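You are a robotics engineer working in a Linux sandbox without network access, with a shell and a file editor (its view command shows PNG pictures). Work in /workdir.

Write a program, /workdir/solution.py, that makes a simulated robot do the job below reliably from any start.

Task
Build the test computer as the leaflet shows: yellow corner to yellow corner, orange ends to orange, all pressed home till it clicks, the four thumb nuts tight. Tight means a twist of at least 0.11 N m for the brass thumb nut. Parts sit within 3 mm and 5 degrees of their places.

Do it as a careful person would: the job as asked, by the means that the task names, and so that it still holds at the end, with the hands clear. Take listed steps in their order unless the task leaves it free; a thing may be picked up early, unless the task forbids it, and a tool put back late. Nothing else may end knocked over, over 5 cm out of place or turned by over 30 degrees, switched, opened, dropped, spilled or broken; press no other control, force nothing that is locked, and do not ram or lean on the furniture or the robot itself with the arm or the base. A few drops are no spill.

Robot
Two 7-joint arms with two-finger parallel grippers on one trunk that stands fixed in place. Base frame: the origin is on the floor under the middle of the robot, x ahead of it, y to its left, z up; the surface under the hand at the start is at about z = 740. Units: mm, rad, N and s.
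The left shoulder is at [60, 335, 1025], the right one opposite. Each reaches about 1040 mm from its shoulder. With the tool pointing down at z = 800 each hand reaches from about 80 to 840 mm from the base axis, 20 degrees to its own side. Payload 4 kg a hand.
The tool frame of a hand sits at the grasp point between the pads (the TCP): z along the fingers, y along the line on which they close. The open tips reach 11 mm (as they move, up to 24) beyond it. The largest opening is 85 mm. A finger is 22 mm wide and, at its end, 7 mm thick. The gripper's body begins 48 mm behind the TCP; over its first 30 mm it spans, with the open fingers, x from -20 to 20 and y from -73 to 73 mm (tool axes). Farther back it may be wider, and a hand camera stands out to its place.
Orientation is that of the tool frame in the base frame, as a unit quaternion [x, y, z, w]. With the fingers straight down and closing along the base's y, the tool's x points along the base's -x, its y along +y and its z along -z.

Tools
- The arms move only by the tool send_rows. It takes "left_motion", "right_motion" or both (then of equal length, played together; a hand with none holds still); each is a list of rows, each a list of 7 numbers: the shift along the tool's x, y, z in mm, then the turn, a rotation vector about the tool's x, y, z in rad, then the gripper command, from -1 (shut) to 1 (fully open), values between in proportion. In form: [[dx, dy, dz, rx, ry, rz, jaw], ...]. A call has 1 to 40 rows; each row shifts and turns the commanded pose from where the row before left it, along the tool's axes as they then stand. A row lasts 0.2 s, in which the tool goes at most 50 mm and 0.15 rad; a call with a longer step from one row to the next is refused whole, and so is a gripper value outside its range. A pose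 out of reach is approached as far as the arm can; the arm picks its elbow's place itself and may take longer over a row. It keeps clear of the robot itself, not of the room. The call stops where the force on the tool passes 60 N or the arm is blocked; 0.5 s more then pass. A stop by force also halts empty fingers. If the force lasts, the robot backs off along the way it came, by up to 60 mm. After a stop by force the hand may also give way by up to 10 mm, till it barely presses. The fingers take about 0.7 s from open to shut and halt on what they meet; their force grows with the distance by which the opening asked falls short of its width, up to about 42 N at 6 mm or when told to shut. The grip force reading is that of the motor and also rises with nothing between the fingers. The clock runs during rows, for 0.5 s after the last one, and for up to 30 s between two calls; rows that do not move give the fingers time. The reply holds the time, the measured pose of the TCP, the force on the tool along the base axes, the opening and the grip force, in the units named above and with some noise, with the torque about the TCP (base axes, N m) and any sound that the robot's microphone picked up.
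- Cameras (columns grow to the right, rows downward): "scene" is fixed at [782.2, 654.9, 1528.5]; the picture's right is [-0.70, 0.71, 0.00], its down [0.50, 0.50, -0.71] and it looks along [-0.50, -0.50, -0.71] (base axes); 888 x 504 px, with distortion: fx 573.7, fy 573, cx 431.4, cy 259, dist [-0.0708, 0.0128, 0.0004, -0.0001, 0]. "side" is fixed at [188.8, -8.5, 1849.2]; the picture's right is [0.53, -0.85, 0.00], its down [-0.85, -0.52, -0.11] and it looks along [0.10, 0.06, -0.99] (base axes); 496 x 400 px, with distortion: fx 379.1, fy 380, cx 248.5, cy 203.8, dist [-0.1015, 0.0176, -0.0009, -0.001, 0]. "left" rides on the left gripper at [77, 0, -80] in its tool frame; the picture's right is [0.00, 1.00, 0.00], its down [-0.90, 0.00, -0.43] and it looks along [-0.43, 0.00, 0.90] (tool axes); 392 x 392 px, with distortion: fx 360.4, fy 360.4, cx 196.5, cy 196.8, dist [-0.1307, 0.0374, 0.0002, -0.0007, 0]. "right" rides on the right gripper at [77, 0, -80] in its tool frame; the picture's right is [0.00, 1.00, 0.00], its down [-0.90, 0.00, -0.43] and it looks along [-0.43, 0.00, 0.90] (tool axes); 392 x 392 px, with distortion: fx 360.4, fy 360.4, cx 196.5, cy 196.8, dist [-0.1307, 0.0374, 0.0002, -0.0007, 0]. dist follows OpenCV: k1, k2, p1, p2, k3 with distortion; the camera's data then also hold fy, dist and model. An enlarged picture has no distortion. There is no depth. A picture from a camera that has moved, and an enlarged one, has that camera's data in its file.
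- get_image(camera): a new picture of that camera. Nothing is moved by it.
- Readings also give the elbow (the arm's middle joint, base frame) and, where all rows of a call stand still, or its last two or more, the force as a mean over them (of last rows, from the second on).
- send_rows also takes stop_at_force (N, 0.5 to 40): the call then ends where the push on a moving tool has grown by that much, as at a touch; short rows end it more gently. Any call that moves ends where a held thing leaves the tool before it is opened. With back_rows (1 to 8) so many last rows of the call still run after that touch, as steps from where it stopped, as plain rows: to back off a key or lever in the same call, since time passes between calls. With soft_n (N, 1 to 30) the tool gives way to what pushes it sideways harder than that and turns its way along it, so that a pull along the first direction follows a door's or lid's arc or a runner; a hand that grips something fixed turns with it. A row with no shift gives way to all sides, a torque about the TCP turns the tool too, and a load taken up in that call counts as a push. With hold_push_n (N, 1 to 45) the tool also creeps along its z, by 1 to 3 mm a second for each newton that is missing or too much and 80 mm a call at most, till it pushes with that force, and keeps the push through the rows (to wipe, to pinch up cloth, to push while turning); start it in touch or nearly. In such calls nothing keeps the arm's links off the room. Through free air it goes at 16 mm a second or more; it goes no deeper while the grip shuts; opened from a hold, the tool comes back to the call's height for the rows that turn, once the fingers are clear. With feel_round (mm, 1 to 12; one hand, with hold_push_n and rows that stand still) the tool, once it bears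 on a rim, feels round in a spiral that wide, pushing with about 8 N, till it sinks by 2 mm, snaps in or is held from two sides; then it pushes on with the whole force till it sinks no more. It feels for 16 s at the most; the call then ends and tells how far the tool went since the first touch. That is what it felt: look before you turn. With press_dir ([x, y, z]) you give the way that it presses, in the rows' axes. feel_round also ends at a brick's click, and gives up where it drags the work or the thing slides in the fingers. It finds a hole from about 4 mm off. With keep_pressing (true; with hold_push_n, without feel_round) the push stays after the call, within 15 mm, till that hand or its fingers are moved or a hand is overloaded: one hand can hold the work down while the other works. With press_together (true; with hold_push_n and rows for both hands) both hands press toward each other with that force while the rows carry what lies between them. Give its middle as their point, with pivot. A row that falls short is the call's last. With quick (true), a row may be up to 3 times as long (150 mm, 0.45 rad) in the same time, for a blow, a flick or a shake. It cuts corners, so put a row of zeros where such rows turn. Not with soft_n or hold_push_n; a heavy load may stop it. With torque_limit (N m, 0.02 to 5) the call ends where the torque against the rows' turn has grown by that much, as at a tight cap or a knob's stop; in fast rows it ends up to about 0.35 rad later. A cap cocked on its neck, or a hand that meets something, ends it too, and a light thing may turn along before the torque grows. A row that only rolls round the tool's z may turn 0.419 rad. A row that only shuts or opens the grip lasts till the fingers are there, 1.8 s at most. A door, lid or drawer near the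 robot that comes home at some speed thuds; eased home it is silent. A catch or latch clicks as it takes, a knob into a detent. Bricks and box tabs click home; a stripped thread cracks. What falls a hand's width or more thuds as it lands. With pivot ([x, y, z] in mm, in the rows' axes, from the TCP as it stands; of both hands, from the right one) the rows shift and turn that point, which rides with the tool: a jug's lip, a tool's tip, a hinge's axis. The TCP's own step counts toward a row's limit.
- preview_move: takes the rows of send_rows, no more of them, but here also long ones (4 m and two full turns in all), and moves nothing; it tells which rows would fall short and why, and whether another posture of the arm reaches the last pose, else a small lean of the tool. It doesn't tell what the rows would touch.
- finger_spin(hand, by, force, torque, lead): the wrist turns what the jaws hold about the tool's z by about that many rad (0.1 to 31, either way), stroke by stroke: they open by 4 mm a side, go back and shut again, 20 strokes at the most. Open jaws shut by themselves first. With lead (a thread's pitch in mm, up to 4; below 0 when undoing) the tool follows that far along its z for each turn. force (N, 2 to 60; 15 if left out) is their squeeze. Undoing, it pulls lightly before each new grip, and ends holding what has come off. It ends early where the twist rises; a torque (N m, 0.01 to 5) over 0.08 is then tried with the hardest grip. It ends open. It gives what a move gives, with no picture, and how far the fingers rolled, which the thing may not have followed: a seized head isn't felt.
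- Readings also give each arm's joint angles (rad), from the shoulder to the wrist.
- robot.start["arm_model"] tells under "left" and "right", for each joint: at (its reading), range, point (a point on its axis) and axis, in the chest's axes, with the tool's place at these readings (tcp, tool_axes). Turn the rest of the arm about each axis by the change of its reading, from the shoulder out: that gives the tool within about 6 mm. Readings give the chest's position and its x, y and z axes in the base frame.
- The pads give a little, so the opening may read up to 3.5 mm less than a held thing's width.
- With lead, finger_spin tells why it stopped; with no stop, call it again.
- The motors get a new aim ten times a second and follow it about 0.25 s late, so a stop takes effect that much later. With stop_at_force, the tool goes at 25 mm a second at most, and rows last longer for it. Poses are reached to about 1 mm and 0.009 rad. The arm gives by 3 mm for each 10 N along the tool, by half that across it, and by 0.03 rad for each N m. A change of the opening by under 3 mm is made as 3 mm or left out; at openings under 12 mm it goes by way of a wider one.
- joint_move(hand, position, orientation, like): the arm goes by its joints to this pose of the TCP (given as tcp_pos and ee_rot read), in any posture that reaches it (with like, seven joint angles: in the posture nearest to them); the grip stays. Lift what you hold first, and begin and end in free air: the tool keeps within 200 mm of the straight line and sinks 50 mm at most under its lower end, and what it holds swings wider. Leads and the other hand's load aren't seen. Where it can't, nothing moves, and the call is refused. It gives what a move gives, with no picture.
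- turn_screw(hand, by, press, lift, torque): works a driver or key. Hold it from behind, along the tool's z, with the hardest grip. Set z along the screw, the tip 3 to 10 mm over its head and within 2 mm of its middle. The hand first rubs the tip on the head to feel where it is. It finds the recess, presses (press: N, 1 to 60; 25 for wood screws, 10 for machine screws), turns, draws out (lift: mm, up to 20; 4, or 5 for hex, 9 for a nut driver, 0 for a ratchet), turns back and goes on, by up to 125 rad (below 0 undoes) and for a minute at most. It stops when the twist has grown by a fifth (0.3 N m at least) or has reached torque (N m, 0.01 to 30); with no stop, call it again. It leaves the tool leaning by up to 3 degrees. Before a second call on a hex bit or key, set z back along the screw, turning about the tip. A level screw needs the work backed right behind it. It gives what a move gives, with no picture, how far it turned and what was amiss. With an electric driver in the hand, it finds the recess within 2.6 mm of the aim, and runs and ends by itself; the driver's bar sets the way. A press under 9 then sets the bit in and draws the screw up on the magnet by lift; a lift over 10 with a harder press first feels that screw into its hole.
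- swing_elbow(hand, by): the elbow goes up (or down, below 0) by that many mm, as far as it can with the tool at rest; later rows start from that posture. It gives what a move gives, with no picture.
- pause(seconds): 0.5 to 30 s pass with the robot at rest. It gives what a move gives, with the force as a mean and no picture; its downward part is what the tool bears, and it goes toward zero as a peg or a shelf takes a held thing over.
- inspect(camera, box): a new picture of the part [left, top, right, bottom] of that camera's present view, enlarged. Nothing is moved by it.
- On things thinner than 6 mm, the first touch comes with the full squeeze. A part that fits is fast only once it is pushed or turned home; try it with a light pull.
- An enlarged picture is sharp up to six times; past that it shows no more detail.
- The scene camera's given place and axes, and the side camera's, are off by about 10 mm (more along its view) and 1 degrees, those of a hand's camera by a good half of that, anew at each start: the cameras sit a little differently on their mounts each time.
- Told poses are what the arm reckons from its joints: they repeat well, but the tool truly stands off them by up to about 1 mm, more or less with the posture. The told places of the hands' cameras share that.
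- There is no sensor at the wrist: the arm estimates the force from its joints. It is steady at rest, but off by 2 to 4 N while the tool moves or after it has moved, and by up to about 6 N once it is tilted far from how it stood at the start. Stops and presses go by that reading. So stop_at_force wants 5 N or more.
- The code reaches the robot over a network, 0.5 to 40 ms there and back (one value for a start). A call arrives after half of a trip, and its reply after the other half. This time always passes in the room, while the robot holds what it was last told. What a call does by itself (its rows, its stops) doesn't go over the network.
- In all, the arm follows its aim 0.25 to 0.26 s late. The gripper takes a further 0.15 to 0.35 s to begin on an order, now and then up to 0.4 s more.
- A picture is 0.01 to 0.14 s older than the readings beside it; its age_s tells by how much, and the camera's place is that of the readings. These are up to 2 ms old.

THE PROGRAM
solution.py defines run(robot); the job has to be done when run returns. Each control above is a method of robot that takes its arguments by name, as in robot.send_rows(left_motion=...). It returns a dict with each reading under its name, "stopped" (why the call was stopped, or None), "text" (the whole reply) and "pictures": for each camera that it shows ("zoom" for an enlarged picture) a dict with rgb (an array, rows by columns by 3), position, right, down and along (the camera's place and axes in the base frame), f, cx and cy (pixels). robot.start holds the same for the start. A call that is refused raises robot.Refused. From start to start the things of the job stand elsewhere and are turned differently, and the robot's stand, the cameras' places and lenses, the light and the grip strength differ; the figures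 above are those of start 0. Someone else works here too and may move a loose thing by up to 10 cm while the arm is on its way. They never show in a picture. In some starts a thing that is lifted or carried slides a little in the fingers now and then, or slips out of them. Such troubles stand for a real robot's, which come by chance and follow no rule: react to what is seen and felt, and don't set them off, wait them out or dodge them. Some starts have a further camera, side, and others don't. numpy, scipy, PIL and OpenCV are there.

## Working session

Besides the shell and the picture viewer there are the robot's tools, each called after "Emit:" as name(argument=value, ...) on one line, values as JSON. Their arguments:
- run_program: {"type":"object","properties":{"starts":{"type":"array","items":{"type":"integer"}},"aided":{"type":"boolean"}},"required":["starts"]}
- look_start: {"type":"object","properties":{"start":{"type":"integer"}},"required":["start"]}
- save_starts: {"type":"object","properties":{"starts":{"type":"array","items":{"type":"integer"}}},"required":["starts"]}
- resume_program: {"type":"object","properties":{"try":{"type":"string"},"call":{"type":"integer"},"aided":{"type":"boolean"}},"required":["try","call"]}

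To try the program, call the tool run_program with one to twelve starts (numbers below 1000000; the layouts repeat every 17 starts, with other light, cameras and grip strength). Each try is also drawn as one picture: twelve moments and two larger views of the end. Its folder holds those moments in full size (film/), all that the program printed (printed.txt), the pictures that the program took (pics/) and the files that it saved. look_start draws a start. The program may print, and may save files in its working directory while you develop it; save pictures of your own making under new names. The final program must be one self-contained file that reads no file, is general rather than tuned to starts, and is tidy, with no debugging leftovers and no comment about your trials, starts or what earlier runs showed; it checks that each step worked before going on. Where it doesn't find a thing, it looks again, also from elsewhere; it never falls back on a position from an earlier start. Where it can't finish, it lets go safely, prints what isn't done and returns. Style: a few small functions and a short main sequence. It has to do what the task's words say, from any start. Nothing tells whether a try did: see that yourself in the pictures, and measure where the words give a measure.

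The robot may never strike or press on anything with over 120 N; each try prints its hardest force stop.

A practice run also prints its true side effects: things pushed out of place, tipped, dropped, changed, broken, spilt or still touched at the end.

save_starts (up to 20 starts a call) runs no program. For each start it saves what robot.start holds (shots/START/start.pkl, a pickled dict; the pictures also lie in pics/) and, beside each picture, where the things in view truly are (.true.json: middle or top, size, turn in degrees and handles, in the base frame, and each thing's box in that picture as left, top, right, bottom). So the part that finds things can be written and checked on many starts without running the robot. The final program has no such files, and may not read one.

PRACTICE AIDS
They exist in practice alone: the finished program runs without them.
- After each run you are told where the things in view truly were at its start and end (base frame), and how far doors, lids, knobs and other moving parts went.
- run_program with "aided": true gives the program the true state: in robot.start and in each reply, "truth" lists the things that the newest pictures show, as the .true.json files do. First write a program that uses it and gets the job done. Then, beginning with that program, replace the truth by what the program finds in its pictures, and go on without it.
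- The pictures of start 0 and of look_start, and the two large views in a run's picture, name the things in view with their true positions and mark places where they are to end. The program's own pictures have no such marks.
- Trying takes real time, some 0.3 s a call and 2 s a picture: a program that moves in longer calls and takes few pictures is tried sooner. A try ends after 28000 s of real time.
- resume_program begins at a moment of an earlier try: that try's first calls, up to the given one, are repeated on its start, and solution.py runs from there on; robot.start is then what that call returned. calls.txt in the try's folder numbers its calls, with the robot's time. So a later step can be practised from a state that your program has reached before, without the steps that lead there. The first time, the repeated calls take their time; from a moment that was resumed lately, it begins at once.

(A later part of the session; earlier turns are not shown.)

View /workdir/w/a.png

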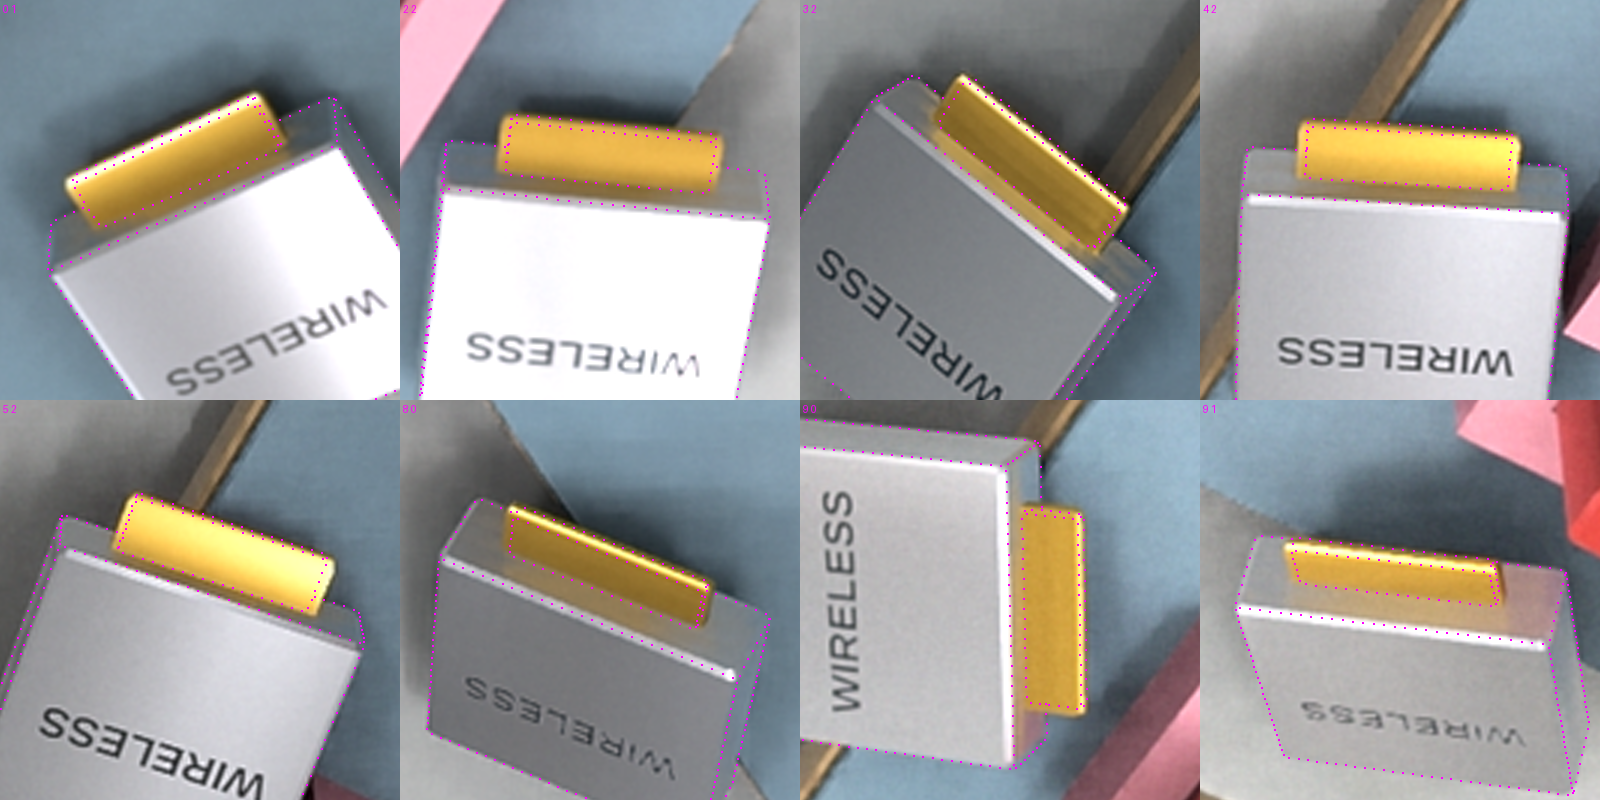

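```bash
cd /workdir; ls w w/src; wc -l w/src/*.py
```

```text
w:
__pycache__
a.png
b.png
board.pkl
board2.pkl
build.sh
dev.py
e1.py
e2.py
e3.py
e4.py
e5.py
e6.py
e7.py
e8.py
e9.py
lg.sh
lib0.py
mm.pkl
mont.py
mountL0.npy
mount_008_start0_L.npy
mount_008_start11_L.npy
off.py
rec_wirelessbeeper.pkl
rw.sh
sc0.png
sc1.png
sc2.png
sc3.png
sh.py
src
src_v1
t1.py
t10.py
t11.py
t12.py
t13.py
t2.py
t3.py
t4.py
t5.py
t6.py
t7.py
t8.py
t9.py
tools.py
tr.py
x0.py

w/src:
a_geometry.py
b_models.py
c_vision.py
d_arm.py
e_bench.py
f_find.py
g_plan.py
h_skills.py
  165 w/src/a_geometry.py
  136 w/src/b_models.py
  219 w/src/c_vision.py
  183 w/src/d_arm.py
  103 w/src/e_bench.py
   46 w/src/f_find.py
   50 w/src/g_plan.py
   89 w/src/h_skills.py
  991 total
```

```bash
cd /workdir; cat w/src/a_geometry.py w/src/b_models.py
```

```text
import contextlib
import functools
import itertools
import re

import cv2
import numpy as np
from scipy.spatial.transform import Rotation


class Trouble(Exception):
    """A step did not come out as it should."""


# ---------------------------------------------------------------- poses (4 x 4 matrices, mm)

def shift(x=0.0, y=0.0, z=0.0):
    T = np.eye(4)
    T[:3, 3] = x, y, z
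    return T


def twist(v):
    """The pose with shift v[:3] and rotation vector v[3:]."""
    T = shift(*v[:3])
    T[:3, :3] = cv2.Rodrigues(np.array(v[3:6], float))[0]
    return T


def untwist(T):
    return np.r_[T[:3, 3], Rotation.from_matrix(T[:3, :3]).as_rotvec()]


def turn(axis, degrees):
    return twist(np.radians(degrees) * np.eye(6)[3 + "xyz".index(axis)])


def inv(T):
    back = np.eye(4)
    back[:3, :3] = T[:3, :3].T
    back[:3, 3] = -T[:3, 3] @ T[:3, :3]
    return back


def carry(T, points):
    return np.asarray(points, float) @ T[:3, :3].T + T[:3, 3]


def apart(A, B):
    """Distance (mm) and angle (degrees) between two poses."""
    v = untwist(inv(A) @ B)
    return np.linalg.norm(v[:3]), np.degrees(np.linalg.norm(v[3:]))


def unit(v):
    return v / np.maximum(np.linalg.norm(v, axis=-1, keepdims=True), 1e-9)


DOWN = turn("y", 180)


# ---------------------------------------------------------------- solids made of boxes and upright rods

def box(x, y, z):
    """A box; each extent is a (from, to) pair, or a width centred on zero."""
    lo, hi = np.array([e if isinstance(e, tuple) else (-e / 2, e / 2) for e in (x, y, z)], float).T
    return np.r_[(lo + hi) / 2, np.abs(hi - lo) / 2, 0]


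def block(x, y, dx, dy, z):
    return box((x - dx / 2, x + dx / 2), (y - dy / 2, y + dy / 2), z)


def rod(x, y, diameter, z):
    return np.r_[block(x, y, diameter, diameter, z)[:6], 1]


CORNERS = np.array(list(itertools.product((-1, 1), repeat=3)), float)


class Solid:
    """Pieces fill space and may be listed under their colour, where flat ones are only paint; marks only add edges."""

    def __init__(self, pieces=(), marks=(), spacing=1.0, **painted):
        self.pieces = np.array([piece for piece in itertools.chain(pieces, *painted.values()) if piece[3:6].all()])
        self.drawn, self.spacing, self.painted = np.array([*self.pieces, *marks]), spacing, painted
        self.corners = (self.pieces[:, None, :3] + CORNERS * self.pieces[:, None, 3:6]).reshape(-1, 3)
        self.middle = (self.corners.min(0) + self.corners.max(0)) / 2
        self.radius = np.linalg.norm(self.corners - self.middle, axis=1).max()

    def edges(self):
        """Rows of piece number, place in the piece (-1..1), direction, and side for a rod's flank."""
        rows = []
        for k, piece in enumerate(self.drawn):
            half = piece[3:6]
            ends = [(-1, 1) if h else (1,) for h in half]
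            if piece[6]:
                rim = np.pi * self.spread(np.pi * half[0])
                rows += [(k, np.cos(a), np.sin(a), z, -np.sin(a), np.cos(a), 0, 0) for z in ends[2] for a in rim]
                rows += [(k, 0, 0, z, 0, 0, 1, side) for side in (-1, 1) for z in self.spread(half[2])]
                continue
            for axis in range(3):
                places = itertools.product(*[self.spread(half[i]) if i == axis else ends[i] for i in range(3)])
                rows += [(k, *place, *np.eye(3)[axis], 0) for place in places]
        return np.array(rows)

    def patches(self):
        """Points spread over the painted faces, as many for each colour, and the names of their colours."""
        chance, points = np.random.default_rng(0), []
        for pieces in map(np.array, self.painted.values()):
            areas = (pieces[:, [4, 5, 3]] * pieces[:, [5, 3, 4]]).ravel()
            for face in chance.choice(len(areas), 150, p=areas / areas.sum()):
                piece, place = pieces[face // 3], chance.uniform(-0.75, 0.75, 3)
                if piece[6] and face % 3 < 2:
                    place[:2] = unit(place[:2])
                else:
                    place[face % 3] = np.sign(place[face % 3])
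                points.append(piece[:3] + piece[3:6] * place)
        return np.reshape(points, (-1, 3)), np.repeat(list(self.painted), 150)

    def spread(self, half):
        n = round(2 * half / self.spacing)
        return (np.arange(n) + 0.5) * 2 / max(n, 1) - 1

    def edge_points(self, rows, eye):
        """Where these edge rows lie as seen from the eye, or from each of several eyes."""
        piece = self.drawn[rows[:, 0].astype(int)]
        way = eye[..., None, :2] - piece[:, :2]
        flank = np.arccos(np.minimum(1, piece[:, 3] / (np.linalg.norm(way, axis=-1) + 1e-6)))
        a = np.arctan2(way[..., 1], way[..., 0]) + rows[:, 7] * flank
        return piece[:, :3] + piece[:, 3:6] * (rows[:, 1:4] + np.stack([np.cos(a), np.sin(a), 0 * a], -1) * np.abs(rows[:, 7:]))

    def hides(self, points, eye, grow=-0.03):
        """Which points have a piece between them and the eye."""
        points, way = (np.moveaxis(a, -1, 0).astype(np.float32) for a in (points, eye - points + 1e-5))
        hidden = np.zeros(points.shape[1:], bool)
        for piece in self.pieces.astype(np.float32):
            start, half = [p - c for p, c in zip(points, piece)], piece[3:6] + np.float32(grow)
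            spans = [(-s / w, h / np.abs(w)) for s, w, h in zip(start, way, half)]
            if piece[6]:
                a = way[0] ** 2 + way[1] ** 2
                square = half[0] ** 2 * a - (start[0] * way[1] - start[1] * way[0]) ** 2
                spans[:2] = [(-(start[0] * way[0] + start[1] * way[1]) / a, np.sign(square) * np.sqrt(np.abs(square)) / a)]
            enter = functools.reduce(np.maximum, [mid - reach for mid, reach in spans], 0)
            hidden |= enter < functools.reduce(np.minimum, [mid + reach for mid, reach in spans], 1)
        return hidden

    def at(self, T):
        """The pieces as rows of middle, half sizes and axes, in the frame that T leads to."""
        return np.c_[carry(T, self.pieces[:, :3]), self.pieces[:, 3:6], np.tile(T[:3, :3].T.ravel(), (len(self.pieces), 1))]


def gaps(first, second):
    """For each box of first, its least gap to the boxes of second (separating axes)."""
    between = second[None, :, :3] - first[:, None, :3]
    size = np.linalg.norm(first[:, 3:6], axis=1)[:, None] + np.linalg.norm(second[:, 3:6], axis=1)
    gap = np.linalg.norm(between, axis=2) - size
    i, j = np.nonzero(gap < 40)
    A, B = first[i, 6:].reshape(-1, 3, 3), second[j, 6:].reshape(-1, 3, 3)
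    axes = unit(np.concatenate([A, B, np.cross(A[:, :, None], B[:, None] + 1e-5).reshape(-1, 9, 3)], axis=1))
    spans = np.abs(axes @ A.transpose(0, 2, 1)) @ first[i, 3:6, None] + np.abs(axes @ B.transpose(0, 2, 1)) @ second[j, 3:6, None]
    gap[i, j] = (np.abs(axes @ between[i, j, :, None]) - spans).max(axis=(1, 2), initial=-np.inf)
    return gap.min(axis=1, initial=np.inf)


# ---------------------------------------------------------------- the gripper, in the tool's frame

def tip_reach(opening):
    return np.sqrt(57.49 ** 2 - (opening / 2 - 5.6) ** 2) - 33


@functools.cache
def fingers(narrow, wide):
    """The room that the fingers take between two openings."""
    near, far, pieces = tip_reach(wide), tip_reach(narrow), [box(40, 138, (-100, -58)), box(30, 60, (-70, -46))]
    for s in (-1, 1):
        inner, outer = s * narrow / 2, s * wide / 2
        pieces += [box(22, (inner, outer + s * 6.5), (near - 38, far - 3)), box(16, (inner, outer + s * 6.5), (far - 3, far)),
                   box(15, (inner, outer + s * 11), (near - 38, far - 6.5)), box(15, (inner, outer + s * 13.2), (near - 38, far - 9.5)),
                   *(box(width, (inner, s * (wide / 2 + 32 + max(37 - wide / 2, 0) * share)), (-70, far - back))
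                     for width, back, share in ((30, 38, 0.15), (38, 54, 0.45), (38, 68, 0.75)))]
    return Solid(pieces)


WRIST = Solid([box(78, 80, (-150, -95)), box((-58, 0), 50, (-122, -82)),
               box((0, 102), 34, (-130, -81)), box(96, 110, (-310, -140)), box((0, 85), 92, (-170, -132))])
SIGHT, SIGHT_PLACE = Solid([box(14, 18, (-130, -28))]), shift(z=20) @ turn("y", -37)
PAD_AXES = turn("x", 90)
OPEN_PADS = Solid([piece for s in (-1, 1) for piece in (
    box(22, (-26.5, 6), (s * 42.6, s * 44.1)), box(22, (-26.5, 6), (s * 44.1, s * 49.1)),
    box(12, (5.9, 11), (s * 42.6, s * 49.1)), *(rod(x, 6, 10, (s * 42.6, s * 49.1)) for x in (-6, 6)))], spacing=0.5)


# ---------------------------------------------------------------- the bench, in the frame of the seated board

TABLE, MAT = -38.2, -27.2
STUDS = [(52, -96), (86, 96), (-86, 96), (-86, -68)]
POST = (81.1, -116.1)
PLATE = Solid([box((-107.6, 127.6), (-146.6, 122.6), (-21.6, -13.6)), rod(*POST, 10.6, (-13.6, 79.3)), rod(*POST, 3.7, (79.3, 87.5)),
               *(rod(*stud, 8.4, (-13.6, -1.6)) for stud in STUDS), *(rod(*stud, 3.8, (-1.6, 8.2)) for stud in STUDS)],
              [block(0, y, 121, 41, (-13.6, -13.6)) for y in (-60, 0, 60)], 1.5)
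STUD = Solid([rod(0, 0, 3.8, (0, 8.2))], [rod(0, 0, 1.7, (10.4, 10.4))], 0.25)
HOLDERS = Solid([block(x, y, dx, dy, (MAT, MAT + height)) for x, y, dx, dy, height in (
    (-58.2, -207.1, 26, 26, 13.6), (-62.2, -289.1, 48, 48, 15), (-62.2, -372.1, 20, 20, 8.6), (-128.2, -207.1, 18, 36, 9),
    (-128.2, -262.1, 19, 27.5, 10), (-128.2, -317.1, 18, 25.5, 10), (-128.2, -372.1, 20, 27.5, 13), (54.8, -227.1, 44, 44, 8),
    (54.8, -295.1, 95, 40.5, 12), (44.3, -353.1, 148, 20, 14), (44.3, -401.1, 148, 20, 14), (147.5, -274.2, 17, 96, 9.5))])
FLOORING = Solid([box((-200, 700), 2000, (-100, TABLE)), box((-160, 176), (-428, 408), (TABLE, MAT))])
KIT = Solid(PLATE.pieces[1:], PLATE.drawn[len(PLATE.pieces):], 4, pink=HOLDERS.pieces, teal=FLOORING.pieces[1:], pale=PLATE.pieces[:1])
FURNITURE = Solid([box((-140, 300), (-730, -488), (TABLE, 30)), box((-170, 330), (425, 750), (TABLE, 50)),
                   box((-200, 900), (-900, -735), (TABLE, 900)), box((-600, -208), 2000, (-100, -10))])
LEAFLET = Solid([box((0, 350), (-400, 340), (-100, 0))])
LEAFLET_PLACE = shift(190, 0, TABLE) @ turn("y", -57)
UNSEEN = Solid([box((200, 1200), 3000, (700, 900))])
TRUNK = Solid([rod(60, 335, 110, (700, 1080)), rod(60, -335, 110, (700, 1080)), rod(0, 0, 90, (700, 1700))])


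# ---------------------------------------------------------------- the parts, each upright with the end that goes in at z = 0

class Grip:
    """Where the tool stands in the part's frame, and the width between the pads."""

    def __init__(self, pose, width, cost):
        self.pose, self.width, self.cost, self.depth = pose, width, cost, 20


def grips(point, across, width, bite, leans=(0, 15, 30), cost=0):
    """Grips that close on the point, across z or across a bearing in degrees, with the tips bite mm past it."""
    base = shift(*point) @ (turn("x", 90) if across == "z" else turn("z", across - 90)) @ DOWN
    return [Grip(base @ turn("y", lean) @ turn("z", flip) @ shift(z=bite - tip_reach(width)), width, cost)
            for lean in sorted({*leans, *(-a for a in leans)} - {-180}) for flip in (0, 180)]


class Part:
    """Seat is its place on the board, travel how far it slides in, home where its holder keeps it."""

    def __init__(self, name, solid, grips, seat, travel, home=None, turns=(0, 180)):
        self.name, self.solid, self.grips, self.travel, self.turns = name, solid, grips, travel, turns
        self.seat, self.home = shift(*seat), home and shift(*home)
        self.pose, self.seated = None, False


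ROUND = range(0, 360, 30)
ANY_LEAN = (0, 15, 30, 45, 60, 75, 90, 120, 150, 180)
BOARD = Solid(
    [block(-35.5, -92.6, 114.5, 23.4, (0, 32.5)), block(-34.2, -68.1, 84.5, 16.1, (0, 20.3)),
     block(-22, -5, 50.1, 50.1, (0, 3)), block(-84, 20, 9.6, 17.1, (0, 9.6)), block(47, -25, 8.7, 17.1, (0, 6.6)),
     block(40, -62, 6.4, 25, (0, 5.9)), block(47, 15, 18.1, 16.1, (0, 4)), block(72, -14.5, 7.8, 89.2, (0, 11)),
     block(83, 66, 7.7, 15.1, (0, 6.6)), block(-16, 97, 52.2, 10.2, (0, 12.5)), block(-27, -51.5, 78, 8, (0, 5)),
     *(rod(x, -5, 11.1, (0, 8)) for x in (-62, 18)), *(rod(47, y, 8.5, (0, 4)) for y in (1, 29)),
     *(block(-7, y, 144, 6.7, (0, 7)) for y in (54, 63.5, 73, 82.5)), *(rod(x, -42, 6, (0, 7)) for x in range(-62, 9, 10))],
    [block(-22, -5, 36.2, 36.2, (3.1, 3.1)), block(-22, -5, 16, 12, (3.1, 3.1)), *(rod(*stud, 4.6, (0, 0)) for stud in STUDS)], 1.2,
    green=[box(190, 210, (-1.6, 0))])
NUT = Solid([], [rod(0, 0, 4.4, (14, 14))], 0.4, gold=[rod(0, 0, 15, (4, 14)), rod(0, 0, 9.5, (0, 4))])
PROCESSOR = Solid([], [], 0.6, gold=[block(-12.5, 12.5, 5, 5, (5, 5))], green=[box(40, 40, (0, 1.3))], pale=[box(31.7, 31.7, (1.3, 5))])
FRAME = Solid([box(56.8, 56.8, (0, 6.8))], [box(34.7, 34.7, (6.8, 6.8))], 0.8,
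              red=[piece for s in (-23, 23) for z in (0, 6.8) for piece in (block(s, 0, 10, 56, (z, z)), block(0, s, 56, 10, (z, z)))])
HEAT_SINK = Solid([rod(0, y, 3.4, (0, 4)) for y in (-14, 14)], [], 0.8,
                  blue=[box(26, 36, (4, 7)), *(block(x, 0, 1.6, 36, (7, 18)) for x in np.linspace(-12.2, 12.2, 7))])
WIRELESS = Solid([], [], 0.5, gold=[box(1.4, 18.6, (0, 5.5))], pale=[box(8.7, 29.6, (5.5, 33))])
SECURITY = Solid([box(3, 11.6, (0, 6.5))], [], 0.4, red=[box(5.6, 15.4, (6.5, 27.7))])
BEEPER = Solid([], [rod(0, 0, 2.6, (23.7, 23.7))], 0.4, black=[rod(0, 0, 11.8, (14, 23.5)), box(5.1, 11, (6.1, 14)), box(2.5, 10, (0, 6.1))])
BOOT_STICK = Solid([], [], 0.5, gold=[box(7.5, 16.4, (9.4, 46.7))], pale=[box(4.4, 12, (0, 9.4))])
MEMORY = Solid([], [], 1.0, orange=[box((-66.5, -50), 6, (6, 35))], pale=[box((-50, 66.3), 6, (6, 35))], gold=[box(129, 1.3, (0, 6))])
COOLER = Solid(
    [box(84, 40.2, (37.5, 107.9)), box(92, 13.4, (15, 17)), *(rod(x, y, 5.9, (20, 109.6)) for x in (-28, 28) for y in (-12, 12)),
     *(piece for x in (-40, 40) for piece in (rod(x, 0, 4.2, (0.5, 15)), rod(x, 0, 8.6, (17, 23))))], [], 1.2,
    orange=[box(34, 34, (5.9, 14))],
    black=[box(88, (20, 48.7), (29, 32)), *(piece for s in (-1, 1) for piece in (block(s * 42.8, 34.3, 2.4, 28.8, (32, 68)), block(s * 38.6, 47.5, 10.8, 2.4, (32, 68))))])
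FAN = Solid([box(79.6, 25, (0, 79.6))], [], 1.0, orange=[box(32.2, 20, (79.6, 81.4))])
CARD = Solid([box((-1.6, 18.4), (-88.6, -87.6), (1.5, 77.2)), box((-1.6, 18.4), (-109.2, -87.6), (76.2, 77.2))], [rod(9.1, -101.6, 5.7, (77.2, 77.2))], 1.2,
             gold=[box(1.6, 80, (0, 8))], blue=[box(1.6, (-88.6, 60.5), (8, 66.5))], black=[box((0.8, 16.3), (-71.1, 51.1), (14.9, 65))])


def kit_parts():
    """The parts in the leaflet's order."""
    def nut(x, y, z):
        return Part("thumb nut", NUT, [g for a in range(0, 180, 30) for g in grips((0, 0, 9), a, 16, 4, (0, 15, 30, 45, 60))], (x, y, z), 9, turns=ROUND)

    def memory(y, home):
        return Part("memory module", MEMORY, [g for x in (0, -20, 20, -40, 40) for bite in (5.5, 12) for g in grips((x, 0, 35), 90, 6, bite, (0,), abs(x) / 10 + 6 / bite)], (-5, y, 1), 6, (44.8, home, MAT), (0,))

    return [
        Part("mainboard", BOARD, grips((-20, -92.6, 27), 90, 23.4, 5.5, (0,)), (0, 0, 0), 10, turns=(0,)),
        *(nut(*stud, 0) for stud in STUDS[:3]),
        Part("processor", PROCESSOR, grips((0, 0, 3.2), 0, 32, 1.4, (0,)) + grips((0, 0, 3.2), 90, 32, 1.4, (0,)),
             (-22, -5, 3), 3, (-58.2, -207.1, -13.6), (0,)),
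        Part("socket frame", FRAME, [g for y in (-18, 18) for g in grips((0, y, 4), 0, 57, 2.5, (0,))] + grips((0, 0, 4), 90, 57, 1.5, (0,)),
             (-22, -5, 1.7), 5, (-62.2, -289.1, -17.2), (0, 90, 180, 270)),
        Part("chipset heat sink", HEAT_SINK, grips((0, 0, 12), 0, 26, 5, (0, 15, 30, 45)) + grips((0, 0, 12), 90, 36, 5, (0, 15, 30, 45)),
             (47, 15, 0), 4, (-62.2, -372.1, -22.6)),
        Part("wireless module", WIRELESS, grips((0, 0, 25), 0, 9, 8) + grips((0, 0, 20), 90, 30, 4, ANY_LEAN), (40, -62, 0.5), 5),
        Part("security module", SECURITY, grips((0, 0, 20), 0, 6, 7) + grips((0, 0, 20), 90, 16, 7), (47, -25, 0.5), 6, (-128.2, -262.1, -23.2)),
        Part("beeper module", BEEPER, [g for a in range(0, 180, 30) for g in grips((0, 0, 19), a, 12, 4, ANY_LEAN)], (83, 66, 0.5), 6),
        Part("boot stick", BOOT_STICK, grips((0, 0, 36), 0, 8, 10) + grips((0, 0, 36), 90, 17, 10), (-84, 20, 0.5), 9, (-128.2, -372.1, -23.2)),
        memory(63.5, -353.1), memory(82.5, -401.1),
        Part("tower cooler", COOLER, grips((0, 0, 92), 90, 40, 14), (-22, -5, 2.1), 6, (54.8, -227.1, -25.2), (0,)),
        Part("cooler fan", FAN, grips((0, 0, 68), 90, 25, 12) + grips((0, 0, 68), 0, 80, 12), (-22, 28.3, 33), 37, (54.8, -295.1, MAT)),
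        Part("video card", CARD, grips((7.6, -5, 52), 0, 17, 12), (72, -14.5, 2), 9, (147.5, -274.2, MAT), (0,)),
        nut(*POST, 80.3)]
```

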